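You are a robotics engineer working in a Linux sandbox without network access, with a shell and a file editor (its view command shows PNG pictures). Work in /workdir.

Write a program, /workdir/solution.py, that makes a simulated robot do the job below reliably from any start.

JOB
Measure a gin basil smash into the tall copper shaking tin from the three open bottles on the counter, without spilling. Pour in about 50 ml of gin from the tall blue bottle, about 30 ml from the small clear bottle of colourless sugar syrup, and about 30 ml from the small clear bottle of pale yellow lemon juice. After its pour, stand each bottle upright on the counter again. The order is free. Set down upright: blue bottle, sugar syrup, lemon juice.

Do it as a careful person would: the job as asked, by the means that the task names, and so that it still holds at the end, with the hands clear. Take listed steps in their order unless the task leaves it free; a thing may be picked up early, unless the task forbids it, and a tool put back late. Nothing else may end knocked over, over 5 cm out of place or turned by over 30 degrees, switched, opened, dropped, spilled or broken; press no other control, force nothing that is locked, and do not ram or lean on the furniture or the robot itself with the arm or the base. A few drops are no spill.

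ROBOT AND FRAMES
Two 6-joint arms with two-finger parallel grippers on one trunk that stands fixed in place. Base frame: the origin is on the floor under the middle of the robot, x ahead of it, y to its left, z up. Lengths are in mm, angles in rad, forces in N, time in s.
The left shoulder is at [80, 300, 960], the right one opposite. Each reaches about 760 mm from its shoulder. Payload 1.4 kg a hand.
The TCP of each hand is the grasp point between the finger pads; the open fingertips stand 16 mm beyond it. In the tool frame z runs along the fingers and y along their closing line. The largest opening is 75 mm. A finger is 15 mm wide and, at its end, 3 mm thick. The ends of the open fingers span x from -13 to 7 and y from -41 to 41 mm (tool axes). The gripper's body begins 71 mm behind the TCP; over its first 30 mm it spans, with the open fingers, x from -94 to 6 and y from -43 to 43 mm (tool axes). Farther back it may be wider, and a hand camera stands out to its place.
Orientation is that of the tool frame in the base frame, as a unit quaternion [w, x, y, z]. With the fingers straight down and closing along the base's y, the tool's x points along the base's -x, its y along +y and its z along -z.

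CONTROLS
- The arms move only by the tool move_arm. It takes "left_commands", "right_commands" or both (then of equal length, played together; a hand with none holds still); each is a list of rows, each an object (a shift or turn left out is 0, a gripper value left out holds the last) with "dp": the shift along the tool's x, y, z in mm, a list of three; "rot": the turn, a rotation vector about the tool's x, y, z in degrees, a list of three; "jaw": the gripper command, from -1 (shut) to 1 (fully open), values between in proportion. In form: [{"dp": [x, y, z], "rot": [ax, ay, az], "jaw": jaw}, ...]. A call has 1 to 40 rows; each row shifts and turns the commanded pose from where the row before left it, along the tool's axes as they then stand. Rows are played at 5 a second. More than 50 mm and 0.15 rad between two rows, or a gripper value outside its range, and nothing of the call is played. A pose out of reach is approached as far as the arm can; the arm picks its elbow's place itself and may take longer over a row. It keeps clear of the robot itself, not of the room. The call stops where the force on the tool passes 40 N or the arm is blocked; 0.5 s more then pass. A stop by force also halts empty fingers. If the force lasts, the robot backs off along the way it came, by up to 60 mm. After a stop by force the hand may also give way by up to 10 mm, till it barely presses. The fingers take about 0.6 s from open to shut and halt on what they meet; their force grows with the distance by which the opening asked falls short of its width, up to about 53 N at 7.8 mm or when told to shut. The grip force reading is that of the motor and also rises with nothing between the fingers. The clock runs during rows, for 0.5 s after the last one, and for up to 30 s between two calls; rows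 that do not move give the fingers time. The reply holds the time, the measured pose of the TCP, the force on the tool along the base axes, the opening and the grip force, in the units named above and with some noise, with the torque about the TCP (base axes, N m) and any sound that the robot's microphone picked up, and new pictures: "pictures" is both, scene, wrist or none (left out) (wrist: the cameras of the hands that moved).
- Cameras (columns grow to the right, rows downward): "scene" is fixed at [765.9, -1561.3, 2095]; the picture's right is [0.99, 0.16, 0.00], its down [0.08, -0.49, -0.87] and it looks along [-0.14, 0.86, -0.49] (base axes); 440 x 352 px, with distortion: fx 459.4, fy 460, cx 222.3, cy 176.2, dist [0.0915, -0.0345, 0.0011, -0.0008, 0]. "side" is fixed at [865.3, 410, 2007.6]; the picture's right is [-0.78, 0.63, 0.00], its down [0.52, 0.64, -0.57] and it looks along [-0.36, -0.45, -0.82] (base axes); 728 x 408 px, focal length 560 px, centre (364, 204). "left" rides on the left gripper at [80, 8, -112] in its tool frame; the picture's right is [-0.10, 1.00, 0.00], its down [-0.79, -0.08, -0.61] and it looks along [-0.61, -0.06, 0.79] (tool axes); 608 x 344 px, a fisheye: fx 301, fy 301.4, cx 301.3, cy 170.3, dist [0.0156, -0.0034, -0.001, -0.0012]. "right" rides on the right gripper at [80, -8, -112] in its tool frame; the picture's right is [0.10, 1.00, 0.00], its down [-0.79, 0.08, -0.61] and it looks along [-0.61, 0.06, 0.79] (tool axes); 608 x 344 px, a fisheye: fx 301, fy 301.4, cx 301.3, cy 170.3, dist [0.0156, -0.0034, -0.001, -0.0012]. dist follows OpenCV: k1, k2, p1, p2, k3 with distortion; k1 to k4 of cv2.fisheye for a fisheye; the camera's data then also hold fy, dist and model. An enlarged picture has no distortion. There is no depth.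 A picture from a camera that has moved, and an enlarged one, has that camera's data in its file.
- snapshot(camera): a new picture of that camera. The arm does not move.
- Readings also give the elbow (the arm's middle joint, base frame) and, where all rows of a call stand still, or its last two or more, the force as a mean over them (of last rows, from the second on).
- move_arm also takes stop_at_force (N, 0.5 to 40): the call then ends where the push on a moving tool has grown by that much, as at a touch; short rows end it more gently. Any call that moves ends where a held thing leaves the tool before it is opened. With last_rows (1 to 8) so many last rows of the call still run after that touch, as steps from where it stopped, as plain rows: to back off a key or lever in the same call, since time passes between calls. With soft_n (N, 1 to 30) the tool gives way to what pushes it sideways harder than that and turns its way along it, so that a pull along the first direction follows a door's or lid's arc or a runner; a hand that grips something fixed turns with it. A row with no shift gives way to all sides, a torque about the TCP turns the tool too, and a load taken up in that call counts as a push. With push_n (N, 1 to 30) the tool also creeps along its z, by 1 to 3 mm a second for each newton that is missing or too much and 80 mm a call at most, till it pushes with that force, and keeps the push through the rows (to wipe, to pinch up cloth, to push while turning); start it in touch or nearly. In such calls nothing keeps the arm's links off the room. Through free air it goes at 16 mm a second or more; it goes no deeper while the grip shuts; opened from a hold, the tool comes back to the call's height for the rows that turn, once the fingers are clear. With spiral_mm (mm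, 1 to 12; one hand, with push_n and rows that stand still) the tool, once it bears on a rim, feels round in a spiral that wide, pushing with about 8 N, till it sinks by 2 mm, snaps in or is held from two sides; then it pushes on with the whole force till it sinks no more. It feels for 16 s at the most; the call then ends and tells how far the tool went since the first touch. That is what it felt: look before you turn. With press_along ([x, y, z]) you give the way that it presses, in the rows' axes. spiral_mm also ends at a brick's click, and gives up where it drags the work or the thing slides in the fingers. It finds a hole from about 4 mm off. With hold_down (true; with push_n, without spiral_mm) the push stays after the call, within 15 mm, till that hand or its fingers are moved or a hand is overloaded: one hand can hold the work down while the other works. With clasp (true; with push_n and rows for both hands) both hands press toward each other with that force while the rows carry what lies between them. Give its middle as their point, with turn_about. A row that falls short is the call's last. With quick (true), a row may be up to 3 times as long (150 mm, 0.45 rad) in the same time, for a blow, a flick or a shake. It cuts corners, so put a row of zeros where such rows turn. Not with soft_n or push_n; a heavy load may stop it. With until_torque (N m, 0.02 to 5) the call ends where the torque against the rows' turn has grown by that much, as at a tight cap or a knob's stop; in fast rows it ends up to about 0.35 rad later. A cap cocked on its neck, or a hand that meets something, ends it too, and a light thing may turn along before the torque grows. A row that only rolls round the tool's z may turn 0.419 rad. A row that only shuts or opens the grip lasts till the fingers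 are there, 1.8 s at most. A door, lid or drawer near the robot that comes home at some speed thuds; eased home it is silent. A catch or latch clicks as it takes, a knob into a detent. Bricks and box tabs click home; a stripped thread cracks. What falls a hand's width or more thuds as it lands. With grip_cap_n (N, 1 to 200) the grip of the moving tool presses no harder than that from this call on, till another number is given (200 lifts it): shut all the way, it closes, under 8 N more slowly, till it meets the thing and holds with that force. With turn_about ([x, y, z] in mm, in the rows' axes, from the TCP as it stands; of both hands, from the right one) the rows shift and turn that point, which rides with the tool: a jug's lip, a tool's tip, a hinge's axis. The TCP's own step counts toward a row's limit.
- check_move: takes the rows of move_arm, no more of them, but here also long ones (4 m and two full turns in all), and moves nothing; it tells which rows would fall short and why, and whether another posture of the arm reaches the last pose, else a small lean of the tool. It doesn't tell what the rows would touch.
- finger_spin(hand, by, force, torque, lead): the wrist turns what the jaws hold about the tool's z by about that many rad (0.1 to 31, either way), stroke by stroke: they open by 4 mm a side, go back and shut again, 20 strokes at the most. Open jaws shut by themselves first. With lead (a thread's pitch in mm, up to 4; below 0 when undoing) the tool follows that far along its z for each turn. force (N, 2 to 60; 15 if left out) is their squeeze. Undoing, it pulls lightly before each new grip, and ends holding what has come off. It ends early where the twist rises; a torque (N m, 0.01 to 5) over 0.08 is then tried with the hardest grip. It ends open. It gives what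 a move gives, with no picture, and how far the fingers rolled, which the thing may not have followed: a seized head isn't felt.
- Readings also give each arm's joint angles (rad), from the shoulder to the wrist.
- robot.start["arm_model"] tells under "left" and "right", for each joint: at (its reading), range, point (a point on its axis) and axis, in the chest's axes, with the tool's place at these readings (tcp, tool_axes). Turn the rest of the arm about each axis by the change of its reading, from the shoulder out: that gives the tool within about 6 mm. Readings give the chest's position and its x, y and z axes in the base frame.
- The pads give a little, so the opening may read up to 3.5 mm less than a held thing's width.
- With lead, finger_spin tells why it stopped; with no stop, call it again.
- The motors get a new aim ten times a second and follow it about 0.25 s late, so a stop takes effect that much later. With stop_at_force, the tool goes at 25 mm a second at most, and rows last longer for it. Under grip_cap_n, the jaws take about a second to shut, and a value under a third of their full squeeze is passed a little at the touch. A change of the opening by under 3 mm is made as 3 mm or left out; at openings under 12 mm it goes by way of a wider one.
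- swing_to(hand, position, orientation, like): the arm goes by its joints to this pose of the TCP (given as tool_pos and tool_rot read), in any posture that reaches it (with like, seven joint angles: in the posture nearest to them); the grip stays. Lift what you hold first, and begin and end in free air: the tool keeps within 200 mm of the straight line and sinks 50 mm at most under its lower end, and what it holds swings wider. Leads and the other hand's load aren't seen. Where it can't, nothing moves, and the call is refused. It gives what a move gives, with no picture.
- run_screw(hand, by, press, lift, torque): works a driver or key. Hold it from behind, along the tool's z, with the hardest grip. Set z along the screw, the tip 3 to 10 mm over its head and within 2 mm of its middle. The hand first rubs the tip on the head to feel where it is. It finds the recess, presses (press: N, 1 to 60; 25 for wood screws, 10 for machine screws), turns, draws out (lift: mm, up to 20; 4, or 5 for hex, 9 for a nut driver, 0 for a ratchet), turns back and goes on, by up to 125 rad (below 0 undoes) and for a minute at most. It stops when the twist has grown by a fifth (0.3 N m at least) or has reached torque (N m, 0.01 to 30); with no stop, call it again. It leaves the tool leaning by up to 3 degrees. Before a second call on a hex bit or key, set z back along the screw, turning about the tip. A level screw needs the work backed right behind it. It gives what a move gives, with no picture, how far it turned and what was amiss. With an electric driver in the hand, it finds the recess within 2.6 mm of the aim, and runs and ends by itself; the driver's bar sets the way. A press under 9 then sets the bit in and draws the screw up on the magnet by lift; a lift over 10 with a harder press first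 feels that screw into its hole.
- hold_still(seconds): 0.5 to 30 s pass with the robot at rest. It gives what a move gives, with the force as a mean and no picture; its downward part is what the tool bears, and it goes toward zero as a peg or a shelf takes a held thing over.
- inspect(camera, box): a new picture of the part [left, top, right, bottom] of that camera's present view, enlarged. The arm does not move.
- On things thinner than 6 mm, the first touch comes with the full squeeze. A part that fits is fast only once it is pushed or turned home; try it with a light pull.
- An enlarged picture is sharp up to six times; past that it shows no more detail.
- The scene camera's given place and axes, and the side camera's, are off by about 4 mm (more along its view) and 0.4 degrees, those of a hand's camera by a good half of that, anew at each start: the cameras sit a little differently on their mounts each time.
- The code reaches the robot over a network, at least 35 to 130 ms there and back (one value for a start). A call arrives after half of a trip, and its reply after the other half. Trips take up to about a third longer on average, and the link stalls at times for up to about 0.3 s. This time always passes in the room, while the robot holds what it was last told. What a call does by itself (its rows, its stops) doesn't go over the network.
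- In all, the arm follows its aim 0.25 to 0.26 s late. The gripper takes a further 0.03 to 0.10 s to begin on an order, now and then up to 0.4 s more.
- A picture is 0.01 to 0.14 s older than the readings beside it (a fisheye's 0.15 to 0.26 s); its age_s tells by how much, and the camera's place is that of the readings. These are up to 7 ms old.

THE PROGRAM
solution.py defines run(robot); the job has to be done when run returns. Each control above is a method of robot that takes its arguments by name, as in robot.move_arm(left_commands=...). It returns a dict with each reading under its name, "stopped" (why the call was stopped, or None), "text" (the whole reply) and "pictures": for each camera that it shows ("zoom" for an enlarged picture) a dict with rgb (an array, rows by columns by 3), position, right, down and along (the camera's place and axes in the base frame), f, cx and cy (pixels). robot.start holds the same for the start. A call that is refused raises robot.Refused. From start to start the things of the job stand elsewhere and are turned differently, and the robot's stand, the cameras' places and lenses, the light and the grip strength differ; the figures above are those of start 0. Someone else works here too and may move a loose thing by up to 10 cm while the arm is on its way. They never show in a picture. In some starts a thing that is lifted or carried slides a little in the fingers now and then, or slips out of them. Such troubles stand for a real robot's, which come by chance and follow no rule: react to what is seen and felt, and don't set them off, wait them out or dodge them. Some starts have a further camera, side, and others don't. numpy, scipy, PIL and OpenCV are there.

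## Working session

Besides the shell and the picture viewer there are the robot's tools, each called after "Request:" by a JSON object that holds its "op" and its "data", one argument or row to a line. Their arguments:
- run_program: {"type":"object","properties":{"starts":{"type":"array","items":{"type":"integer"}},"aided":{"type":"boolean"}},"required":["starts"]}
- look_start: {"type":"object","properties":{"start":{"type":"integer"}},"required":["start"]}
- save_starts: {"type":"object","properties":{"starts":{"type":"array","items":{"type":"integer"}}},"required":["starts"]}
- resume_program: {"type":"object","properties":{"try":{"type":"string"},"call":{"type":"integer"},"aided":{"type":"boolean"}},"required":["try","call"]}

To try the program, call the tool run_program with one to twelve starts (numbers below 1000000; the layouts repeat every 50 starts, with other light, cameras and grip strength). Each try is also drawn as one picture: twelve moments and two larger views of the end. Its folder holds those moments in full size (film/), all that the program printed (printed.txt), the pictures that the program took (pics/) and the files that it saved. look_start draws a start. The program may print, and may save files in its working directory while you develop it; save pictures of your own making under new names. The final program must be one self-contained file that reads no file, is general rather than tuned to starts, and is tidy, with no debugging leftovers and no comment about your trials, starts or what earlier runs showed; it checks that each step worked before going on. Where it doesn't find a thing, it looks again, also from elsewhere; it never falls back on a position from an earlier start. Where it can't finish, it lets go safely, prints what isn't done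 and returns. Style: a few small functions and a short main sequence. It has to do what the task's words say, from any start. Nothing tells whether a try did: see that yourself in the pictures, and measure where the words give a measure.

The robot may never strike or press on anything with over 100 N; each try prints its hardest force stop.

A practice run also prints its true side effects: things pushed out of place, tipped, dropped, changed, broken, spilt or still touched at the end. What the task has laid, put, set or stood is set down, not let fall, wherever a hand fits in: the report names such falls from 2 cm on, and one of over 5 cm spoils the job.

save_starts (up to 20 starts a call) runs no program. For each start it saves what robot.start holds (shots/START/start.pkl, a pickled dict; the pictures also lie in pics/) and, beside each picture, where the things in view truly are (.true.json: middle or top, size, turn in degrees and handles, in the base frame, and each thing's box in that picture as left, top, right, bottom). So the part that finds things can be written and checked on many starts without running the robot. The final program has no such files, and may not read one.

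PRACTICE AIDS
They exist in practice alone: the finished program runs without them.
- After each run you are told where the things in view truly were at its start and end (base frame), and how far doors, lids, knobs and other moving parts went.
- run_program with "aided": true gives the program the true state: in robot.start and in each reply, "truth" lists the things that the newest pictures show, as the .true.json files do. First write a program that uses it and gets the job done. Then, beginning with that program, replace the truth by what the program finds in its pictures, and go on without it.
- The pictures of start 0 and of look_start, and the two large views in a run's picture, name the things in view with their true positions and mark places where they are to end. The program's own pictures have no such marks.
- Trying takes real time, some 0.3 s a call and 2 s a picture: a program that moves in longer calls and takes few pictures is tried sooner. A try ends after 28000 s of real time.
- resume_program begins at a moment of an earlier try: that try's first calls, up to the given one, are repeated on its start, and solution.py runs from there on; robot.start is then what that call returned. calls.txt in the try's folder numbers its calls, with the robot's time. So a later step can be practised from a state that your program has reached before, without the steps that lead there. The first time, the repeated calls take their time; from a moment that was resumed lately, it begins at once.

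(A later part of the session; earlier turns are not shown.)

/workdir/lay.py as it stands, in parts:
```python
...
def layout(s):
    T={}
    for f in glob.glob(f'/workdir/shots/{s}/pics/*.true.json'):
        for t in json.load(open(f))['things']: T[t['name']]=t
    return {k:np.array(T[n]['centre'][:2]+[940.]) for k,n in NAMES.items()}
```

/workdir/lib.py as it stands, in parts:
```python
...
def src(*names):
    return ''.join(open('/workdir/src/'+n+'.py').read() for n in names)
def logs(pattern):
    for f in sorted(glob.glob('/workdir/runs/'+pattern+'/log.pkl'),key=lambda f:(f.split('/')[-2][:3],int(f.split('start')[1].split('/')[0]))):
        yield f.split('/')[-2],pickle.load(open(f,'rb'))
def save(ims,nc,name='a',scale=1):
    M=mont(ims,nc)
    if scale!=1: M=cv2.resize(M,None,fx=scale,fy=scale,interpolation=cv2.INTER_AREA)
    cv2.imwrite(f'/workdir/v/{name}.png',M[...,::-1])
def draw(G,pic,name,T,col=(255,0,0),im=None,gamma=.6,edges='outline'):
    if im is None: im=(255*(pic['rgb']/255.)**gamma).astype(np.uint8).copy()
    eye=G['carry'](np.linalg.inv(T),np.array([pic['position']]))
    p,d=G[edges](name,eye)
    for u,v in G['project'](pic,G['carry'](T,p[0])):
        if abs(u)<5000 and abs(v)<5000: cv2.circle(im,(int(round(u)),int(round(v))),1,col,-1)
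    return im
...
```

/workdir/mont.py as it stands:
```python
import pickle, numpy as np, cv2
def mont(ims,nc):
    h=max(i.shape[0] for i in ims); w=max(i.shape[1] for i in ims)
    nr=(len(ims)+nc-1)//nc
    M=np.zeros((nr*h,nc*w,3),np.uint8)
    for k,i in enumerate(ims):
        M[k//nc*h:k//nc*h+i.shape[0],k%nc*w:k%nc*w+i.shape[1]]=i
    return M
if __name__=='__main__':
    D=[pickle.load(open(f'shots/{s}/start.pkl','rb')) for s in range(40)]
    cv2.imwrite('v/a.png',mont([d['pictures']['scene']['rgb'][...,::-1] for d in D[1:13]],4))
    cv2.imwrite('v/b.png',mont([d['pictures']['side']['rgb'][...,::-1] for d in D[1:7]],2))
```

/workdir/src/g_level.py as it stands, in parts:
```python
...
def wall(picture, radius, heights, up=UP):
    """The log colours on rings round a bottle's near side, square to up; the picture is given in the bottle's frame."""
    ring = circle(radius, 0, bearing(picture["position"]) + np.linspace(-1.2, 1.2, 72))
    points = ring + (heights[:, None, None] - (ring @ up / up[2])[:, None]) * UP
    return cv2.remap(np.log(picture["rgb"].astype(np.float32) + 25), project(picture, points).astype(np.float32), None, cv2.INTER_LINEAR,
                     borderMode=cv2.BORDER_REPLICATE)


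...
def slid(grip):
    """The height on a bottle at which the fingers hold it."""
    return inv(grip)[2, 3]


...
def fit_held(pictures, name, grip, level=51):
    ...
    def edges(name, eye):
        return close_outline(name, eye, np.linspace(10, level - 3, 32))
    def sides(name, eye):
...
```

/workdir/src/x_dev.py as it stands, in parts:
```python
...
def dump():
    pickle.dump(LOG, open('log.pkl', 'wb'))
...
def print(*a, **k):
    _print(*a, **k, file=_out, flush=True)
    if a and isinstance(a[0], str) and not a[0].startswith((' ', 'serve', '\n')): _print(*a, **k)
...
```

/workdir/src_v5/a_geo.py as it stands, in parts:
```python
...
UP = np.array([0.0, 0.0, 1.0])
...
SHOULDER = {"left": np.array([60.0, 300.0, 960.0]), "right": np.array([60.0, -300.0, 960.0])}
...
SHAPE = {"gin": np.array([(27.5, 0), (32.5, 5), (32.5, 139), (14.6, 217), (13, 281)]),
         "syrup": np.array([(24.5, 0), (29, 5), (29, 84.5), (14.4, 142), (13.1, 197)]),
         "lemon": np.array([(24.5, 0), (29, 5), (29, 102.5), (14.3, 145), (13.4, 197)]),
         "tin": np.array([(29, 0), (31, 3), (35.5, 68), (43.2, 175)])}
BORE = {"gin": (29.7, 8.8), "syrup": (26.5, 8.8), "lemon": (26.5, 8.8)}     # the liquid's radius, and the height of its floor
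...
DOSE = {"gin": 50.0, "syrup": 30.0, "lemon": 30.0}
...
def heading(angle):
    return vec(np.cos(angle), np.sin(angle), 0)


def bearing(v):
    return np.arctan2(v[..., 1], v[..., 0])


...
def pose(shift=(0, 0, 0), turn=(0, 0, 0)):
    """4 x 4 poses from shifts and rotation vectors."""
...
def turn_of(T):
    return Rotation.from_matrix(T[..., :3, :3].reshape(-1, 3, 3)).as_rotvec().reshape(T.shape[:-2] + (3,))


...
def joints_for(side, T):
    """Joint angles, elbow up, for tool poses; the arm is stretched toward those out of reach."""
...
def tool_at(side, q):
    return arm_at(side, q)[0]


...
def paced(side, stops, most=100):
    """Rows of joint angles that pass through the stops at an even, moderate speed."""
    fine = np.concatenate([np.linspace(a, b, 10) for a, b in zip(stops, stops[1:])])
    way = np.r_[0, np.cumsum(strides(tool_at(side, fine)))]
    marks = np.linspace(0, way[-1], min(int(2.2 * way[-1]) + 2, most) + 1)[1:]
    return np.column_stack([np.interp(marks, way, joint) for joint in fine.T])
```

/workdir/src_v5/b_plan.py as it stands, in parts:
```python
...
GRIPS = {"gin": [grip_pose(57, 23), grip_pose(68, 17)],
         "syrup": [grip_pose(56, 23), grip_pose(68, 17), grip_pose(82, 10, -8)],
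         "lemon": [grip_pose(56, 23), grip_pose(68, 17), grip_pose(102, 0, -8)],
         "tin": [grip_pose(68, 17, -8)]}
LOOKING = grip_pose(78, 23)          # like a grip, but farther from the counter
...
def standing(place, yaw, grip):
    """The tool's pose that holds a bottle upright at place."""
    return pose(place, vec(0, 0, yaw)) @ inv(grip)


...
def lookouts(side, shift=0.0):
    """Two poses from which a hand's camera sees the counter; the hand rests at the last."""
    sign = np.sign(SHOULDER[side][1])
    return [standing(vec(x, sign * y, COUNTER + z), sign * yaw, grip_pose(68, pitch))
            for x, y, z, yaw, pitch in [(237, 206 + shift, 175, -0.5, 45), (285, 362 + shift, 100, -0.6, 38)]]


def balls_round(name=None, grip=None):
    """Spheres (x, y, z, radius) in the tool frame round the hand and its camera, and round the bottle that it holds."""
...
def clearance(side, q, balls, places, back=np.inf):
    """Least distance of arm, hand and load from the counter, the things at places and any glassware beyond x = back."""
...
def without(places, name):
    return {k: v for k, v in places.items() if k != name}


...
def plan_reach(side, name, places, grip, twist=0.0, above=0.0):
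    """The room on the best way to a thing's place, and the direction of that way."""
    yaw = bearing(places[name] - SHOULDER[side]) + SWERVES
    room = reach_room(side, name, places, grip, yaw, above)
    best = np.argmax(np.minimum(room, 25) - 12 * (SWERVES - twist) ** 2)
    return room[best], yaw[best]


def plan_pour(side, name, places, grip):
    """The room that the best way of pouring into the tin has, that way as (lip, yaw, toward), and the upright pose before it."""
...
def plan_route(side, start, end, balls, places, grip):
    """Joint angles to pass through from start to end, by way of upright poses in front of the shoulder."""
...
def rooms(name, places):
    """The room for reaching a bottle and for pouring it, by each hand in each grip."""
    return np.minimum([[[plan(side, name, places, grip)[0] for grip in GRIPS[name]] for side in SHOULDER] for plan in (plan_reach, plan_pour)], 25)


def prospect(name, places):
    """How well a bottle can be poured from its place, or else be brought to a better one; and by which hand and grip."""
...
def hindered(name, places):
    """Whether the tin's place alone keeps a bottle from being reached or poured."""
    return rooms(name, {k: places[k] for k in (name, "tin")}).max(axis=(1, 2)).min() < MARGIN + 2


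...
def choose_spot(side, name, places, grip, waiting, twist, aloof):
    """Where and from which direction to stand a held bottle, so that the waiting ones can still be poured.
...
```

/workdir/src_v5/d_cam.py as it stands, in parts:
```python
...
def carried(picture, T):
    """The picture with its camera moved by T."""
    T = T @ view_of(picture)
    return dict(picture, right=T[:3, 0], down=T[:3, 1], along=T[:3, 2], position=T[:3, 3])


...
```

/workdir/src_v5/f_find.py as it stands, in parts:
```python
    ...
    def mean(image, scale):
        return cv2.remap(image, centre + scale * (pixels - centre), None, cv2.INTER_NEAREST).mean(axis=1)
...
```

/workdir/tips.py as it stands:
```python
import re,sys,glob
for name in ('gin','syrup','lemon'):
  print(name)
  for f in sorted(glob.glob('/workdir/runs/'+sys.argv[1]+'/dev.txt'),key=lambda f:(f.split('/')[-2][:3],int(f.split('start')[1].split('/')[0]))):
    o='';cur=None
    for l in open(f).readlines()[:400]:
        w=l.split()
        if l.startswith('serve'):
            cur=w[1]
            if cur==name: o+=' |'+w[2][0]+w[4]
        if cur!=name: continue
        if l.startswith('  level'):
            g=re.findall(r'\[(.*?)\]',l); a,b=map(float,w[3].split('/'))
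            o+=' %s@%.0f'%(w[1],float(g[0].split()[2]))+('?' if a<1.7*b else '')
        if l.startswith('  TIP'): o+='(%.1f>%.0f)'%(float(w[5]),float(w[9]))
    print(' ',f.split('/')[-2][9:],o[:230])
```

View /workdir/v/a.png

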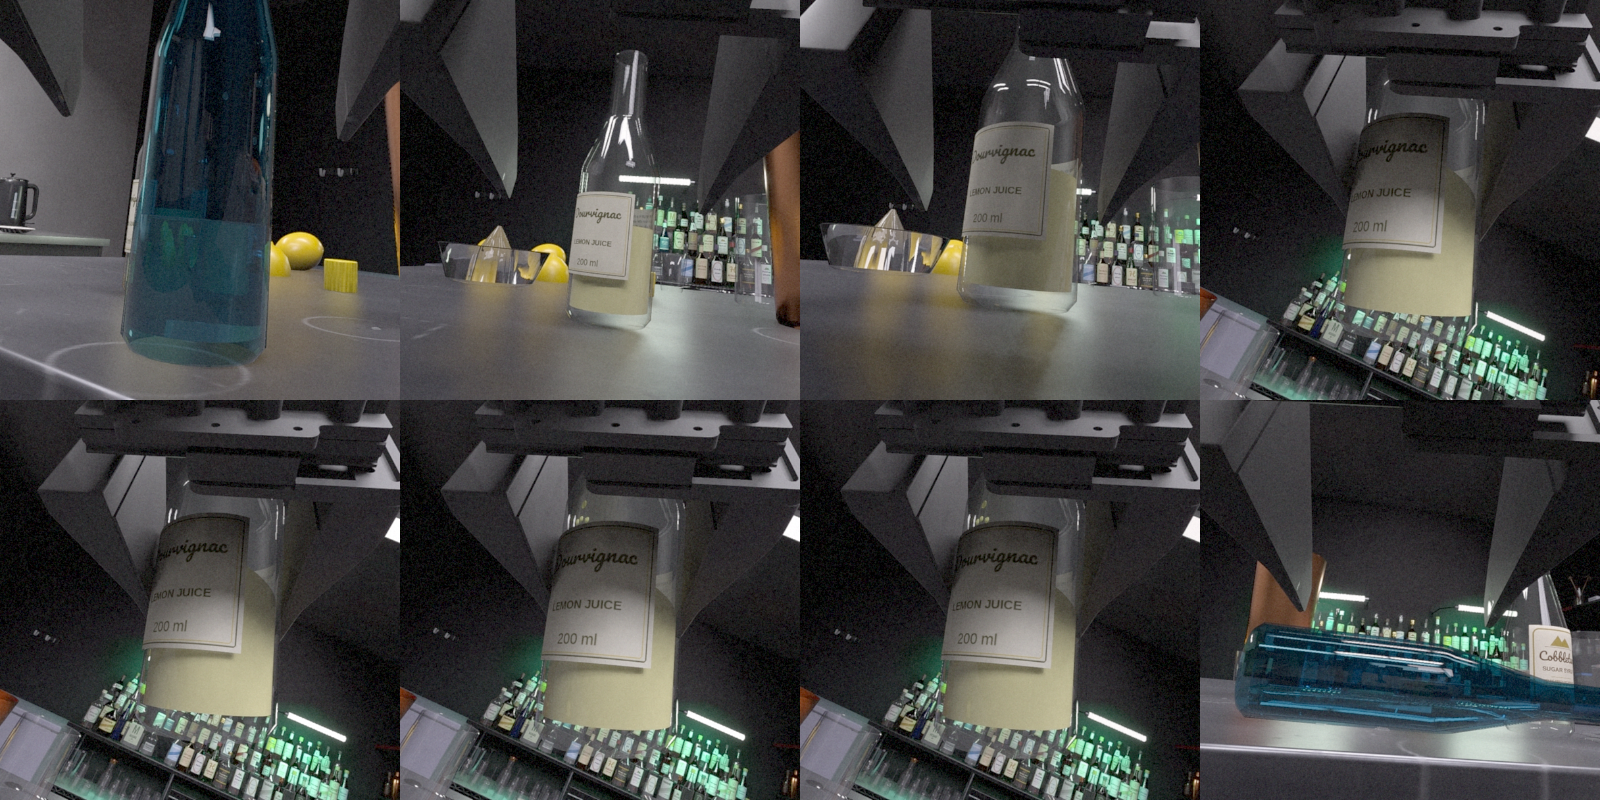

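```bash
cd /workdir; cat > t59.py <<'E'
from lib import *
exec(src('a_geo','b_plan'))
places={k:np.r_[v,940.] for k,v in dict(gin=(446.6,.1),tin=(651.8,-51.2),syrup=(501,-304),lemon=(563,128.2)).items()}
print(rooms('lemon',places))
side='right'; grip=GRIPS['lemon'][0]; yaw=.02
T0=pose(60*UP-20*heading(yaw))@standing(places['lemon'],yaw,grip)
_,way,ready=plan_pour(side,'lemon',places,grip)
balls=balls_round('lemon',grip); P=without(places,'lemon')
stops=plan_route(side,joints_for(side,T0),joints_for(side,ready),balls,P,grip)
print(np.degrees(stops)); print((tool_at(side,stops)@grip)[:,:3,3])
r=paced(side,stops,39); print(clearance(side,r,balls,P,600)); print((tool_at(side,r)@grip)[:,:3,3])
E
python t59.py
```

```text
[[[25.  25.  25. ]
  [16.6 25.  25. ]]

 [[15.8 17.5 18.8]
  [18.9 15.5 17.3]]]
[[ 50.5  57.1  25.3  40.8 134.3  24.5]
 [-10.  -32.8  96.1  49.7  90.    0. ]
 [ 10.  -32.8  96.1  49.7  90.   -0. ]
 [ 17.5  -1.9  76.7  41.  116.4  12.1]]
[[ 535.2  118.3  993.6]
 [ 325.9 -346.9 1155. ]
 [ 325.9 -253.1 1155. ]
 [ 475.1 -236.2 1152. ]]
[ 18.8  13.1  10.3  -2.2 -20.8 -30.7 -19.7  -6.4  12.4  23.4  35.7  52.1  70.7  82.2  88.7  70.6  55.   42.3  35.2  34.2  39.5  49.9  64.2  81.2  99.1 118.7 137.7 135.6 132.2 131.9 134.7 140.5 128.9
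 109.6  91.   73.7  58.4  46.2  38.5]
[[ 542.2  100.4 1005.9]
 [ 548.1   82.2 1017.8]
 [ 553.1   63.6 1029.4]
 [ 557.    44.6 1040.7]
 [ 559.9   24.9 1052. ]
 [ 561.6    5.2 1062.8]
 [ 562.3  -14.6 1073.2]
 [ 561.8  -35.  1083.4]
 [ 560.1  -55.4 1093.2]
 [ 557.2  -75.6 1102.5]
 [ 553.1  -95.9 1111.4]
 [ 547.7 -116.4 1120. ]
 [ 541.1 -136.5 1127.9]
 [ 533.4 -156.  1135.2]
 [ 524.2 -175.9 1142.2]
 [ 513.8 -195.  1148.3]
 [ 502.5 -213.2 1153.7]
 [ 489.3 -231.6 1158.6]
 [ 475.3 -248.8 1162.6]
 [ 460.4 -264.9 1165.6]
 [ 443.8 -280.6 1167.8]
 [ 426.6 -294.8 1168.9]
 [ 408.3 -308.  1169. ]
 [ 389.1 -319.8 1167.8]
 [ 369.7 -330.  1165.3]
 [ 349.1 -339.  1161.3]
 [ 329.  -346.  1156. ]
 [ 328.1 -331.6 1155. ]
 [ 329.7 -313.3 1155. ]
 [ 330.  -295.  1155. ]
 [ 329.  -276.7 1155. ]
 [ 326.8 -258.5 1155. ]
 [ 341.3 -253.3 1157.7]
 [ 363.5 -252.8 1160.3]
 [ 385.9 -251.3 1161.6]
 [ 408.4 -248.9 1161.4]
 [ 430.9 -245.6 1159.8]
 [ 453.2 -241.4 1156.6]
 [ 475.1 -236.2 1152. ]]
```

```bash
cd /workdir; cat lay.py | head -40; cat t_plan.py; ls -la t2[0-9].py t3[0-9].py; grep -l plan_route t*.py
```

```text
import json, glob, numpy as np
NAMES={'gin':'gin bottle','syrup':'sugar syrup bottle','lemon':'lemon juice bottle','tin':'copper tin'}
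def layout(s):
    T={}
    for f in glob.glob(f'/workdir/shots/{s}/pics/*.true.json'):
        for t in json.load(open(f))['things']: T[t['name']]=t
    return {k:np.array(T[n]['centre'][:2]+[940.]) for k,n in NAMES.items()}
from lib import *
exec(src('a_geo','b_plan'))
from lay import *
import time
from multiprocessing import Pool
def one(s):
    P=layout(s); o=f'{s:2d} '; waiting=list(DOSE); t=time.time()
    for step in range(6):
        if not waiting: break
        c={n:prospect(n,P) for n in waiting}; n=max(c,key=lambda n:c[n][0]+5*(n=='gin')); m,side,grip=c[n]
        k=[i for i,g in enumerate(GRIPS[n]) if g is grip][0]
        r,yaw=plan_reach(side,n,P,grip); rp,(lip,y,tw),rd=plan_pour(side,n,P,grip)
        o+=f'| {n[0].upper()}{side[0]}{k} r{r:.0f} '
        if m>-25 and rp>MARGIN:
            waiting.remove(n); o+=f'p{rp:.0f} h{lip[2]-1115:.0f} w{np.degrees(tw-y):.0f} a{-(lip-P["tin"])@heading(y):.0f} s{np.degrees(y-bearing(P["tin"]-SHOULDER[side])):.0f} q{np.degrees(joints_for(side,tilted(n,grip,lip,y,tw,np.radians(70)))[2]):.0f} '
        else: o+='RELAY '
        spot,yaw=choose_spot(side,n,P,grip,waiting,0)
        if norm(spot-P[n])>1: o+=f'>{spot[0]:.0f},{spot[1]:.0f} '
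        P[n]=spot
    return o+(' FAIL' if waiting else '')+f' {time.time()-t:.0f}s'
with Pool(2) as p: print('\n'.join(p.map(one,range(40))))
-rw-r--r-- 1 agent agent 1746 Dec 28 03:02 t20.py
-rw-r--r-- 1 agent agent  902 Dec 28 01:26 t21.py
-rw-r--r-- 1 agent agent 1031 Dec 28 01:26 t22.py
-rw-r--r-- 1 agent agent 2227 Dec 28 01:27 t23.py
-rw-r--r-- 1 agent agent  621 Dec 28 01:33 t24.py
-rw-r--r-- 1 agent agent  954 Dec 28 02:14 t25.py
-rw-r--r-- 1 agent agent 1098 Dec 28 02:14 t26.py
-rw-r--r-- 1 agent agent 1464 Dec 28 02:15 t27.py
-rw-r--r-- 1 agent agent 1447 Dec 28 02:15 t28.py
-rw-r--r-- 1 agent agent 1043 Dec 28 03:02 t29.py
-rw-r--r-- 1 agent agent  843 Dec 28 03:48 t30.py
-rw-r--r-- 1 agent agent  933 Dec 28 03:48 t31.py
-rw-r--r-- 1 agent agent 1195 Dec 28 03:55 t32.py
-rw-r--r-- 1 agent agent  432 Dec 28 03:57 t33.py
-rw-r--r-- 1 agent agent  642 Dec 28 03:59 t34.py
-rw-r--r-- 1 agent agent 2107 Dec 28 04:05 t35.py
-rw-r--r-- 1 agent agent 1443 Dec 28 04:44 t36.py
-rw-r--r-- 1 agent agent  881 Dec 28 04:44 t37.py
-rw-r--r-- 1 agent agent  413 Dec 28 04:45 t38.py
-rw-r--r-- 1 agent agent  688 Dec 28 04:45 t39.py
t59.py
```

```bash
cd /workdir; python tips.py '054*'; cut -c1-220 runs/054_start106/dev.txt | grep -v '^   sight\|^    gain\|^   tin\|^   aligned\|^  find\|^  level\|  look' | head -120
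```

```text
gin
  86  |r57 84.6@52 86.6@52 87.4@52 82.4@52 82.6@52(0.8>12) 75.0@56 75.2@55(1.2>20) 72.0@60 71.8@59(0.7>9) 69.6@59 69.0@65?(0.4>7)
  87  |l57 81.2@58 81.2@58 79.2@58 79.2@58(0.8>6) 73.2@58 73.0@58(1.6>17) 68.4@58 68.8@58(1.4>12) 66.0@58 66.2@58(1.2>7) 65.0@58 64.8@58(1.1>3) 63.0@58 62.8@58(1.0>6)
  88  |l57 72.8@55 73.4@55 71.6@55 72.0@56(0.9>4) 70.6@56 71.0@56(1.8>3) 63.4@60 63.0@63(2.5>21) 58.2@68 58.2@68(2.1>14) |l57 57.8@65 58.2@65 57.6@68 57.8@68(1.1>1) |r57 56.0@52 57.2@52 57.6@56 63.0@63? 57.0@68 56.8@68(-0.2>1) |r57 56.
  89  |l57 |r57 98.0@57 98.4@57 97.6@57 97.6@58(0.8>2) 91.6@58 92.0@58(1.8>16) 84.4@58 84.8@62(1.8>20) 84.2@63 84.8@63(1.1>0) 79.4@67 80.0@68(1.6>13)
  101  |l57 90.8@58 91.0@58 84.8@58 85.2@58(0.8>16) 78.6@58 78.2@58(0.9>18) 74.4@58 73.6@58(0.4>12) 72.2@58 71.8@58(-0.2>6)
  102  |r57 91.8@59 93.0@59 92.8@59 91.0@59 90.4@59(0.8>6) 84.4@59 85.2@59(1.5>16) 81.2@60 81.2@60(1.4>10) 78.2@59 78.4@59(1.3>8) 75.4@59 75.4@59(1.1>8)
  103  |r57 75.6@58 76.6@58 74.6@58 75.4@58(0.9>3) 68.8@58 68.8@58(1.8>17) 63.2@58 63.4@58(1.7>15) 59.2@58 59.2@58(1.3>11) 57.8@58 57.8@58(0.7>4)
  104  |r57 81.6@56 81.8@56 80.6@56 80.4@56(0.8>3) 73.8@56 74.0@56(1.8>18) 68.4@56 68.6@56(1.6>15) 66.0@56 66.2@56(1.2>7) 63.4@56 63.2@56(1.0>8)
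  105  |r57 91.8@55 91.8@56 88.2@56 88.2@56(0.8>10) 81.4@55 81.6@56(1.3>19) 76.6@56 76.8@56(0.9>13) 72.6@56 72.8@56(0.5>11)
  106  |l57 86.2@62 87.0@62 82.4@62 82.2@62(0.8>12) 81.6@66 81.6@66(1.2>2) 77.2@68 77.6@68(1.9>12) |l57 77.0@58 77.4@58 74.4@59 73.8@58(1.3>9) 71.2@58 71.2@58(1.3>8) 70.4@58 70.4@59(1.1>2) 70.0@59 69.8@59(1.1>1) 68.4@60 68.2@60(1.2>4)
  107  |r57 |r57 99.2@58 100.8@58 100.6@58 97.0@58 97.2@58(0.8>10) 91.2@58 88.6@59? 91.8@63 91.2@63(1.3>16) 88.2@63 87.6@63(1.1>10) 85.0@63 85.6@63(1.0>7) 82.6@63 82.4@63(0.8>8)
  124  |r57 97.4@66 98.4@66 97.8@67 97.6@66(0.8>1) 91.2@67 91.4@67(1.9>18) 87.4@67 87.8@67(1.8>10) 84.4@66 83.8@66(1.8>10) 81.2@66 81.4@66(1.6>8) 80.0@67 79.2@67(1.3>5)
syrup
  86  |r56 60.0@59 60.0@60 51.0@64 51.2@64(4.1>20) 51.2@68 51.0@68(2.5>0) |r56 58.2@57 57.8@57 |r56 58.0@56 58.0@56 55.8@56 56.0@56(3.8>5) 54.0@63 54.0@63(4.6>4) 44.2@63 43.2@63 |r56 48.2@57 48.8@58(5.0>12) 48.4@57 48.2@57(3.2>0) 47.6@
  87  |r56 |r56 53.0@57? 52.4@57 46.6@64 46.2@64(4.2>14) 45.6@64 44.8@63(3.6>3) 42.0@68 |r56 48.2@59? 42.8@65 42.6@65(4.2>6) 40.4@65 41.2@66(3.4>4) 40.2@65 40.8@67(3.2>1) |r56 42.4@60 42.0@60 40.4@60 41.6@60(3.3>3) |r56 39.8@59 41.4@59
  88 
  89  |r56 62.2@59 62.2@59 57.6@59 58.0@59(4.1>10) 54.2@59 54.0@59(4.2>8) 51.8@63 51.8@63(4.0>5) 50.2@62 50.4@66(3.8>3) |l56 50.4@52 51.6@53 52.2@53 52.2@53(2.4>-3) 52.6@54 52.2@53(3.5>-0) 52.8@54 53.0@54(4.3>-1) 48.8@52 48.4@52(5.2>10
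  101  |r56 56.6@54 56.4@53 54.2@53 51.8@52 51.2@52(4.1>11) 48.0@52 48.2@52(4.1>8) 46.2@52 46.4@52(3.9>4) 42.2@52 42.4@52(3.9>9)
  102  |l56 55.6@56 56.0@56 50.2@56 49.8@56(4.1>13) 45.0@56 45.0@56(3.8>11) 43.6@56 43.2@56(2.7>4) 41.8@55 42.4@56(2.5>3)
  103  |r56 50.6@56? 50.4@56? |r56 49.8@56 49.8@56 46.2@55 46.2@55(4.2>8) 42.4@56 42.4@56(4.7>8) 39.2@56 39.2@56(4.5>7) 37.0@56 37.4@56(4.0>4) 36.2@56 36.2@56(3.5>2)
  104  |r56 66.2@56 66.6@56 61.4@56 61.4@55(4.0>11) 55.8@56 56.2@56(4.0>12) 53.6@56 53.4@56(3.0>6)
  105  |r56 54.0@58 54.0@58 48.0@58 48.0@58(4.1>13) 43.2@58 43.4@58(3.7>10) 41.8@57? 42.0@58(2.8>3) 41.0@58 41.2@58(2.6>2)
  106  |r56 62.8@60 62.4@60 60.2@65 60.6@66(4.0>5) 55.8@66 55.8@66(5.0>10) 53.2@65 53.4@66(4.7>6) |r56 53.8@65 53.2@65(4.6>-0) 51.8@65 51.8@65(4.9>4) 50.4@66 50.4@67(5.0>3) |r56 49.2@62 49.4@63
  107  |r56 61.6@58 61.4@58 57.6@58 57.6@58(4.1>9) 52.6@58 52.0@58(4.4>12) 49.6@58 49.6@58(3.6>6) 47.8@58? 46.6@64(3.1>5)
  124  |r56 56.0@58 56.0@58 50.2@58 50.4@58(4.1>13) 46.8@58 46.6@58(3.8>8) 44.2@62 44.4@62(3.4>5) 43.8@62? 43.8@66(3.0>1) 42.2@66 42.0@66(3.2>4)
lemon
  86  |l56 57.0@58 56.6@57? 53.0@58 53.4@59?(3.6>8) 47.2@59? 93.2@59? |l56 45.2@57 44.8@56(4.1>18) 46.8@60 46.8@60(1.5>-4) 45.4@60 45.2@60(2.5>3) 43.6@60 43.8@60(2.5>4)
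  87  |l56 63.4@57? 90.0@57? |l56 64.2@58 64.6@59? 61.0@64? 60.8@64? |l56 60.8@54 60.4@54(3.6>8) 56.0@54 56.0@54(3.4>10) 54.0@54 53.8@54(2.9>5) 52.0@68 52.2@68(2.8>4) |l56 52.2@56 52.0@56 52.0@59 52.0@59(1.9>0) 51.6@59 53.0@66? 51.6@65
  88  |r56 62.8@52 62.2@51 58.0@55? 57.0@55?
  89  |l56 53.0@54 53.4@56 49.8@61 49.6@61(3.7>8) |l56 40.2@62? 47.0@68 47.8@69(4.2>5) |l56 52.4@60? 48.2@60 47.6@66 45.0@65 45.8@66(4.1>6) 43.8@66 43.4@65(4.4>4) 41.6@69 42.0@69(4.5>4) |l56 42.8@55 42.8@55 39.8@62 39.8@62(4.0>7)
  101  |l56 58.8@57 59.4@58 55.2@57 54.4@57(3.6>10) 49.4@58 50.6@58?(3.8>11) 48.0@58 47.0@57(3.2>6) 46.2@57 46.2@57(2.8>3)
  102  |l56 62.2@55? 61.8@55? |l56 63.0@57 63.0@57 59.6@57 59.4@57(3.6>8) 55.0@57 54.6@57(4.0>10) 52.4@57 52.4@57(3.5>5) 50.0@57 50.2@57(3.3>5)
  103  |l56 64.4@59 63.2@58 61.8@59 62.0@59(3.6>4) 53.0@59 53.0@59(4.6>20) 52.4@59 52.6@59(2.7>1) 51.6@58 51.8@58(3.0>2) 51.0@58 51.2@58(3.1>1) 50.0@58 50.2@59(3.2>2)
  104  |l56 77.6@52? 77.4@52? |l56 59.4@55 59.4@54 56.8@54 56.4@54(3.6>6) 49.4@54 49.4@54(4.3>16) 47.2@54 47.4@54(2.9>5) 46.0@54 46.0@54(2.6>3)
  105  |l56 63.4@51 63.6@51 60.8@51 61.0@51(3.6>6) 55.6@51 55.8@51(4.3>12) 53.8@51 54.2@51(3.8>4) 52.8@51 52.4@51(3.9>3) 50.8@51 50.8@51(4.0>4) 49.2@51 49.0@51(3.6>4)
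  106  |l56 |r56 58.8@61 58.8@61 55.0@61 54.6@61(3.6>9) 50.4@61 52.2@61 50.8@61? 51.6@61? |r56 52.2@60 52.4@60(3.9>6) 49.6@60 49.4@60(3.6>6) 46.0@60 46.2@60(3.6>8) 48.4@61 48.6@61 |r56 46.4@57 48.0@58 48.8@58(2.6>-5) |r56 |r56 47.4@60 4
  107  |l56 54.2@60 55.6@61 54.8@60 53.0@72 52.8@75(3.7>5) |l56 53.2@54 53.0@54 48.6@54 48.6@54(4.0>10) 44.2@54 38.2@54? 43.2@60 44.0@60(3.9>11) 43.0@62 43.2@62(2.7>1) 43.0@62 43.2@62(3.0>0) 42.2@66 42.8@66(3.5>1) |l56 43.0@48 42.4@48 4
  124  |l56 20.6@60? 20.8@60? |l56 55.6@59 55.2@59 50.8@59 50.8@59(3.7>10) 46.8@59 47.6@62(3.8>8) 44.4@66 44.2@66(3.5>6) |l56 45.2@57 44.8@57 43.8@57 44.4@57(2.7>2) 41.8@57 42.0@57(3.0>5)
  errors {'gin': array([0.1, 0.2]), 'syrup': array([ 0.6, -2.3]), 'lemon': array([3.4, 2.2]), 'tin': array([ 3.8, -0. ])} [ 0.6  1.6 -1.7  2.5  0.5 -0.5 -0.1  2.  -1.6  3.3  1.6  0.9]
serve gin left 18 57 t 13.7 yaw -0.51
  off goal 0.5
  gap 64.7
  lifted gin True [-1.6  0.1 55.3] 64.7 [ 2.  -0.5 -1.2] [996.0, 1280.0]
  lip [-18.6   7.3 220. ] 90.0 tin err [2.6 0.6]
  TIP gin vol 215.6 over 0.83 offset -0.20 got 11.9
  TIP gin vol 203.7 over 1.20 offset -0.16 got 1.9
  TIP gin vol 201.7 over 1.87 offset 0.55 got 11.6
 put gin [0. 0.] yaw -0.52
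serve gin left 18 57 t 243.5 yaw -0.52
  off goal 2.5
  gap 64.0
  lifted gin True [ 0.7  0.2 58.9] 63.4 [ 2.6 -0.3  0.1] [994.0, 1279.0]
  lip [-18.6   7.3 220. ] 90.0 tin err [2.3 0.8]
  TIP gin vol 189.5 over 1.26 offset 0.79 got 8.6
  TIP gin vol 181.0 over 1.27 offset 0.45 got 8.0
  TIP gin vol 172.9 over 1.05 offset 0.48 got 2.2
  TIP gin vol 170.7 over 1.11 offset 0.62 got 1.4
  TIP gin vol 169.3 over 1.19 offset 0.76 got 4.4
 put gin [0. 0.] yaw -0.52
serve syrup right 16 56 t 25.7 yaw 0.13
  off goal 0.7
  gap 53.5
  lifted syrup True [ 7.4 -1.2 60.7] 53.5 [ -0.3  -0.3 -11.1] [984.0, 1184.0]
  lip [-11.7 -16.3 250. ] 90.0 tin err [1.4 1.1]
  TIP syrup vol 118.7 over 4.05 offset 1.80 got 4.9
  TIP syrup vol 113.8 over 4.97 offset 2.42 got 10.1
  TIP syrup vol 103.7 over 4.65 offset 2.71 got 5.5
  unseen [ 8.3 -1.2 78.1]
 put syrup [0. 0.] yaw 0.13
serve syrup right 16 56 t 726.2 yaw 0.14
  off goal 1.7
  gap 52.1
  lifted syrup True [ 9.  -2.6 64.8] 52.1 [ 1.1 -0.  -7.6] [986.0, 1190.0]
  lip [-11.7 -16.3 250. ] 90.0 tin err [-0.4  1.2]
  TIP syrup vol 98.2 over 4.57 offset 3.02 got -0.4
  TIP syrup vol 98.6 over 4.90 offset 3.89 got 3.8
  TIP syrup vol 94.9 over 4.97 offset 3.69 got 3.1
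 put syrup [0. 0.] yaw 0.14
serve syrup right 16 56 t 873.7 yaw 0.15
  off goal 1.4
  gap 53.5
  lifted syrup True [ 3.8 -1.  62.1] 53.5 [ 0.8  0.2 -8.3] [987.0, 1185.0]
  lip [-11.7 -16.2 250. ] 90.0 tin err [0.2 0.5]
 put syrup [0. 0.] yaw 0.16
serve lemon left -25 56 t 518.9 yaw -0.39
  off goal 1.4
  gap 55.8
  lifted lemon True [ 3.4 -0.2 57.6] 55.8 [  1.1  -0.8 -23.4] [971.0, 1171.0]
 put lemon [-153.8 -119.2] yaw 0.20
serve lemon right 16 56 t 945.0 yaw 0.55
  off goal 1.3
  gap 56.8
  lifted lemon True [ 3.1 -2.  61. ] 56.8 [ -1.    0.1 -14.1] [981.0, 1181.0]
  lip [-19.2   5.5 250. ] -90.0 tin err [-0.5  0.8]
  TIP lemon vol 110.3 over 3.63 offset 1.40 got 8.8
 put lemon [-71.3 -68.7] yaw -0.03
serve lemon right 16 56 t 1157.0 yaw 1.02
  off goal 1.0
  gap 57.1
  lifted lemon True [ 6.1  0.5 60.2] 57.1 [ 1.1  0.2 -7.1] [988.0, 1187.0]
  lip [-19.2   5.5 250. ] -90.0 tin err [-1.2  0.7]
  TIP lemon vol 101.5 over 3.93 offset 1.61 got 5.5
  TIP lemon vol 96.0 over 3.61 offset 2.20 got 6.2
  TIP lemon vol 89.8 over 3.56 offset 2.01 got 7.5
  DOUBT lemon 82.2906423486821 87.58548260704234
 put lemon [0. 0.] yaw 0.49
serve lemon right 16 56 t 1330.4 yaw 0.49
  off goal 1.3
  gap 54.5
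  lifted lemon True [ 3.  -0.8 57.5] 54.5 [ 1.2  0.6 -3.9] [994.0, 1192.0]
  lip [-19.2   5.5 250. ] -90.0 tin err [-1.2  0.5]
  TIP lemon vol 82.3 over 2.60 offset 1.74 got -5.1
  unseen [ 3.7 -0.1 75. ]
 put lemon [0. 0.] yaw 0.49
serve lemon right 16 56 t 1428.6 yaw 0.50
  off goal 0.7
  gap 53.5
   note 1444.4 stopped (right hand): the held thing left the tool; the commanded pose is now the measured one
   miss [ 6.6  3.3 23.3] 0.33 [ 0.  -0.7 -0.9 -2.9  0.1 -0.1] [ 29.  -14.3 123.2  -0.1  88.7  -0.4] [0.9, 1.3, 0.9]
Trouble: stopped (right hand): the held thing left the tool; the commanded pose is now the measured one
 cpu 546.739098872
   down 124.18344455992064 138.97605054025757 34.6
   down 109.18344455992064 138.18424549687188 34.6
  errors {'gin': array([-4.6,  0.3]), 'syrup': array([-4.5, -0.5]), 'lemon': array([-4.1,  0.3]), 'tin': array([-4.2,  0.2])} [ 0.9  0.6 -0.1  2.   1.  -0.  -0.3  1.6 -0.7  3.3  1.5  0.4]
serve lemon right 16 56 t 1478.8 yaw 0.50
  off goal 1.1
  gap 53.5
  lifted lemon True [ 1.6 -1.7 59.4] 53.5 [ 0.1 -0.2 -5.3] [990.0, 1189.0]
  lip [-19.2   5.5 250. ] -90.0 tin err [-4.2  0.2]
  TIP lemon vol 87.4 over 2.91 offset 2.13 got 2.0
  TIP lemon vol 85.4 over 2.67 offset 2.06 got -1.3
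 put lemon [0. 0.] yaw 0.51
serve lemon right 16 56 t 1602.8 yaw 0.51
  off goal 1.3
  gap 53.5
  lifted lemon True [ 1.5 -1.5 57.6] 53.5 [ 1.1  0.7 -3.3] [994.0, 1192.0]
  lip [-19.2   5.5 250. ] -90.0 tin err [-4.2  0.1]
  TIP lemon vol 85.8 over 2.91 offset 2.27 got 1.5
  TIP lemon vol 84.3 over 3.25 offset 2.17 got 1.8
 put lemon [0. 0.] yaw 0.51
serve lemon right 16 56 t 1734.7 yaw 0.51
  off goal 0.9
  gap 53.5
  lifted lemon True [ 7.3  0.2 58.4] 53.5 [ 1.   0.6 -3.2] [993.0, 1190.0]
  lip [-19.2   5.5 250. ] -90.0 tin err [-4.1  0.1]
 put lemon [0. 0.] yaw 0.51
 cpu 676.163360913
gin: 51 of 50 ml poured 
syrup: 29 of 30 ml poured 
lemon: 29 of 30 ml poured 
```

```bash
cd /workdir; cat > t60.py <<'E'
# walk through whole plans and report the room on every route
import os; os.environ['OMP_NUM_THREADS']=os.environ['OPENBLAS_NUM_THREADS']='1'
from lib import *
exec(src('a_geo','b_plan'))
from lay import *
import time
from multiprocessing import Pool
def route_room(side,A,B,name,grip,P):
    balls=balls_round(name,grip); P=without(P,name)
    st=plan_route(side,joints_for(side,A),joints_for(side,B),balls,P,GRIPS[name or 'syrup'][0])
    if isinstance(st,tuple): st=st[1]
    c=clearance(side,np.concatenate([st[:1],paced(side,st,80)]),balls,P,600)
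    return c.min(),min(c[0],c[-1])
def one(s):
    rng=np.random.default_rng(s); P=layout(s%40); waiting=list(DOSE); t=time.time(); o=[]; twist=dict.fromkeys(DOSE,0); cases=[]
    P={k:v+np.r_[rng.normal(0,5,2),0] for k,v in P.items()}
    if any(hindered(n,P) for n in DOSE): return s,'hindered',[],0
    at={side:lookouts(side)[-1] for side in SHOULDER}; txt=''
    for step in range(9):
        if not waiting: break
        c={n:prospect(n,P) for n in waiting}; n=max(c,key=lambda n:c[n][0]+5*(n=='gin')); m,side,grip=c[n]
        r,yaw=plan_reach(side,n,P,grip,twist[n]); other='left' if side=='right' else 'right'
        def go(side,A,B,name,tag):
            o.append((tag,n,side,*route_room(side,A,B,name,grip if name else None,P))); cases.append((side,A,B,name,grip if name else None,dict(P)))
        if at[other] is not None and norm((at[other]-lookouts(other)[-1])[:3,3])>70: go(other,at[other],lookouts(other)[-1],None,'rest'); at[other]=lookouts(other)[-1]
        go(side,at[side],standing(P[n]-125*heading(yaw),yaw,LOOKING),None,'face')
        T=pose(55*UP-20*heading(yaw))@standing(P[n],yaw,grip); twist[n]=0
        txt+=f'|{n[0].upper()}{side[0]}{m:.0f} r{r:.0f} s{np.degrees(yaw-bearing(P[n]-SHOULDER[side])):.0f}'
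        if m>-25:
            rp,way,ready=plan_pour(side,n,P,grip); go(side,T,ready,n,'carry'); T=ready
            u=rng.random()
            if u<.6 or step>4: waiting.remove(n)
            elif u<.8 and n!='gin': twist[n]=.55
        spot,yaw=choose_spot(side,n,P,grip,waiting,twist[n],False)
        go(side,T,pose(45*UP)@standing(spot,yaw,grip),n,'put'); P[n]=spot+np.r_[rng.normal(0,5,2),0]
        at[side]=pose(15*UP-125*heading(yaw))@standing(spot,yaw,grip)
    return s,txt+(' FAIL' if waiting else ''),list(zip(o,cases)),time.time()-t
if __name__=='__main__':
    with Pool(2) as p: R=p.map(one,range(int(sys.argv[1]),int(sys.argv[2])),1)
    pickle.dump(R,open(sys.argv[3],'wb'))
    for s,txt,o,t in R: print(s,'%.0fs'%t,txt,[(x[0],x[1],x[2],round(x[3]),round(x[4])) for x,_ in o if x[3]<8])
    print('routes',sum(len(r[2]) for r in R),'serves',sum(r[1].count('|') for r in R))
E
time python t60.py 0 40 t60_old.pkl
```

```text
Still running in the background as job /tmp/bash_jobs.1000/52b1f7103e75 (pid 14280).
```

```bash
cd /workdir; cat > t61.py <<'E'
# gaugings whose fitted slide disagrees with the truth
from lib import *
exec(src('a_geo','b_plan','d_cam','e_fit'))
ims=[]; rows=[]
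for n,L in list(logs('053*'))+list(logs('054*')):
    E=[e for e in L if e['tag']=='level']
    for e in E: e['off']=np.mean([SHAPE[e['name']][-1,1]/2-(inv(t['tool']@e['grip'])@(t['centre']+[1]))[2] for t in e['truths'] if 'centre' in t] or [np.nan])
    for i,e in enumerate(E):
        same=[f['off'] for f in E if (f['name'],f['side'])==(e['name'],e['side'])]
        d=e['off']-np.nanmedian(same); s=inv(e['grip'])[2,3]
        rows.append((n,e['name'],e['side'],s,d,e['level']))
        if abs(d)>3:
            print(n,e['name'],e['side'],'t %.0f slid %.1f d %.1f level %.1f before %.1f'%(e['t'],s,d,e['level'],inv(e['before'])[2,3]),inv(e['grip'])[:2,3],np.degrees(turn_of(inv(GRIPS[e['name']][0])@e['grip'])))
            im=draw(globals(),e['pictures'][1],e['name'],e['grip'],edges='close_outline'); im=cv2.resize(im,(300,int(300*im.shape[0]/im.shape[1])))[:230]
            cv2.putText(im,n[9:]+' %s %.0f %+.0f'%(e['name'],s,d),(3,220),0,.5,(255,255,0)); ims.append(im)
save(ims[:36],6); pickle.dump(rows,open('t61.pkl','wb')); print(len(rows))
E
python t61.py
```

```text
053_start74 gin right t 98 slid 68.1 d 3.3 level 90.6 before 57.0 [2.3 1. ] [-0.4  0.3 -0. ]
053_start74 gin right t 110 slid 68.6 d 3.7 level 91.4 before 68.1 [1.6 1. ] [-0.5  1.2 -0. ]
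053_start74 gin right t 319 slid 68.0 d -3.2 level 80.8 before 59.7 [-1.1  1.1] [ 0.2 -2.2 -0. ]
054_start86 gin right t 272 slid 65.1 d -3.3 level 69.0 before 59.1 [-10.4  -0.6] [-0.2  0.3  0. ]
054_start86 syrup right t 392 slid 64.1 d 7.6 level 51.0 before 59.6 [ 1.1 -1. ] [-0.6  2.5 -0. ]
054_start86 syrup right t 406 slid 64.1 d 7.7 level 51.2 before 64.1 [ 0.9 -0.9] [-0.8  2.8 -0. ]
054_start86 syrup right t 431 slid 67.7 d 7.7 level 51.2 before 64.1 [ 0.5 -1.2] [-0.8  3.1 -0. ]
054_start86 syrup right t 444 slid 67.5 d 8.5 level 51.0 before 67.7 [ 0.7 -1.1] [-0.8  3.3 -0. ]
054_start86 syrup right t 740 slid 62.6 d 6.4 level 44.2 before 62.8 [-3.1 -2.3] [-0.4  0.1 -0. ]
054_start86 syrup right t 754 slid 62.8 d 5.9 level 43.2 before 62.6 [-4.9 -2.8] [-0.6  0.2 -0. ]
054_start87 lemon left t 921 slid 66.2 d -4.0 level 53.0 before 59.3 [5.3 0.8] [ 0.2 -1.7 -0. ]
054_start88 gin right t 988 slid 66.5 d 8.5 level 46.8 before 62.4 [ 4.9 -0.9] [-0.8  4.2  0. ]
054_start88 gin right t 1001 slid 66.5 d 8.7 level 47.4 before 66.5 [ 4.7 -1. ] [-0.8  4.1  0. ]
054_start89 lemon left t 565 slid 61.9 d 3.7 level 40.2 before 56.0 [6.6 0.4] [ 0.2  0.2 -0. ]
054_start107 syrup right t 762 slid 58.3 d 3.0 level 47.8 before 58.5 [3.5 1.4] [-0.1  1.5  0. ]
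054_start124 gin right t 342 slid 66.9 d 3.4 level 79.2 before 67.1 [2.2 1.9] [-0.1  2.2  0. ]
1032
```

View /workdir/v/a.png

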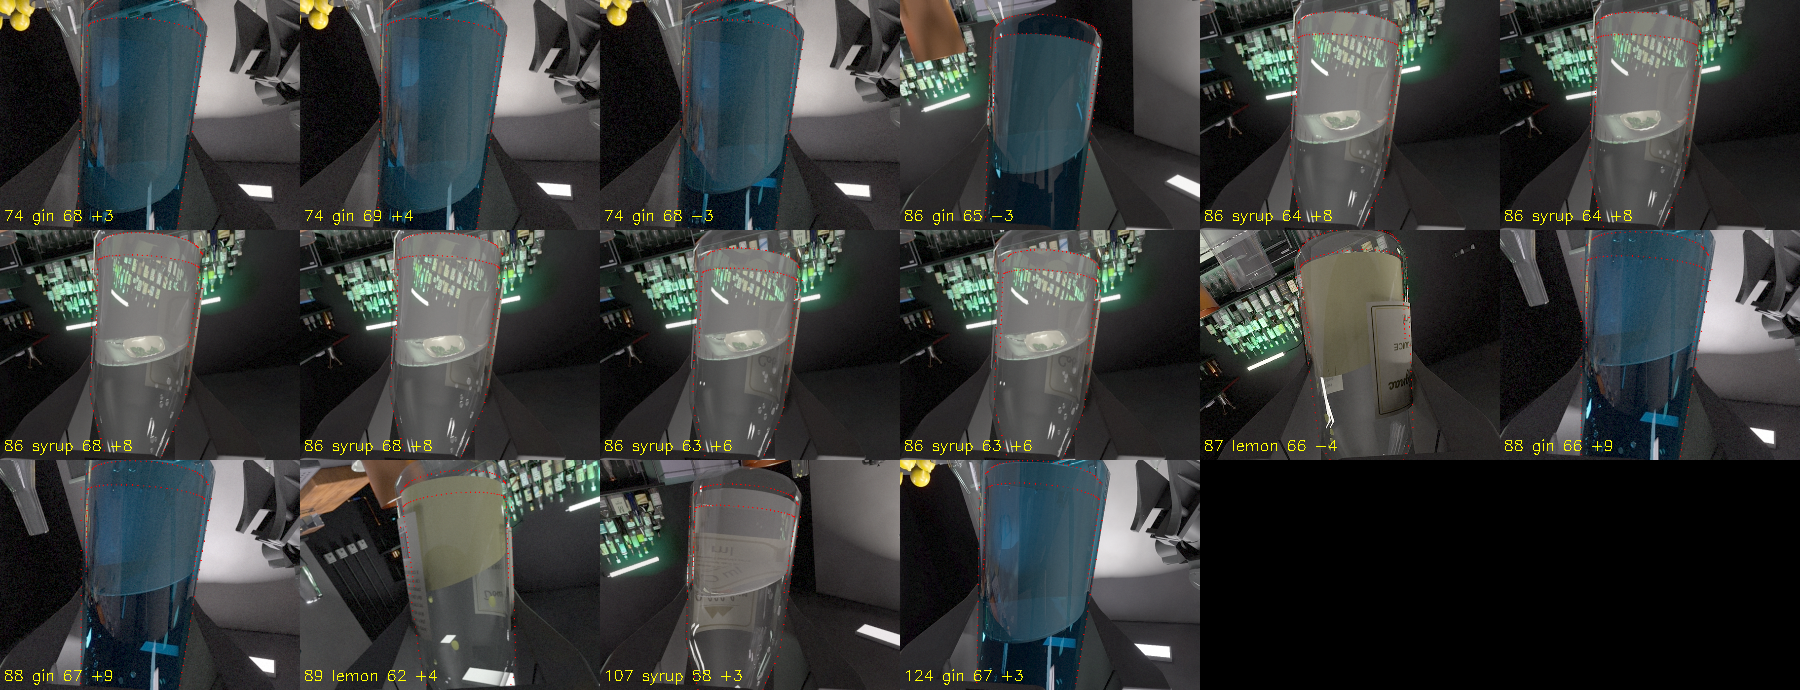

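```bash
cd /workdir; cat /tmp/bash_jobs.1000/52b1f7103e75/stdout | cut -c1-260; cat > t62.py <<'E'
import os; os.environ['OMP_NUM_THREADS']=os.environ['OPENBLAS_NUM_THREADS']='1'
from lib import *
cv2.setNumThreads(1)
code=src('a_geo','b_plan','d_cam','e_fit','g_level'); code='\n'.join(l for l in code.split('\n') if not l.endswith('# dev')); exec(code)
H=np.arange(-6,26,.2); rows=[]
for n,L in list(logs('053*'))+list(logs('054*')):
    E=[e for e in L if e['tag']=='level']
    for e in E: e['off']=np.mean([SHAPE[e['name']][-1,1]/2-(inv(t['tool']@e['grip'])@(t['centre']+[1]))[2] for t in e['truths'] if 'centre' in t] or [np.nan])
    for e in E:
        d=e['off']-np.nanmedian([f['off'] for f in E if (f['name'],f['side'])==(e['name'],e['side'])])
        W=np.array([wall(carried(p,inv(e['grip'])),BORE[e['name']][0],H) for p in e['pictures']],np.float16)
        rows.append((n,e['name'],e['t'],slid(e['grip']),d,W))
pickle.dump(rows,open('t62.pkl','wb'))
E
python t62.py
```

```text
(no output)
```

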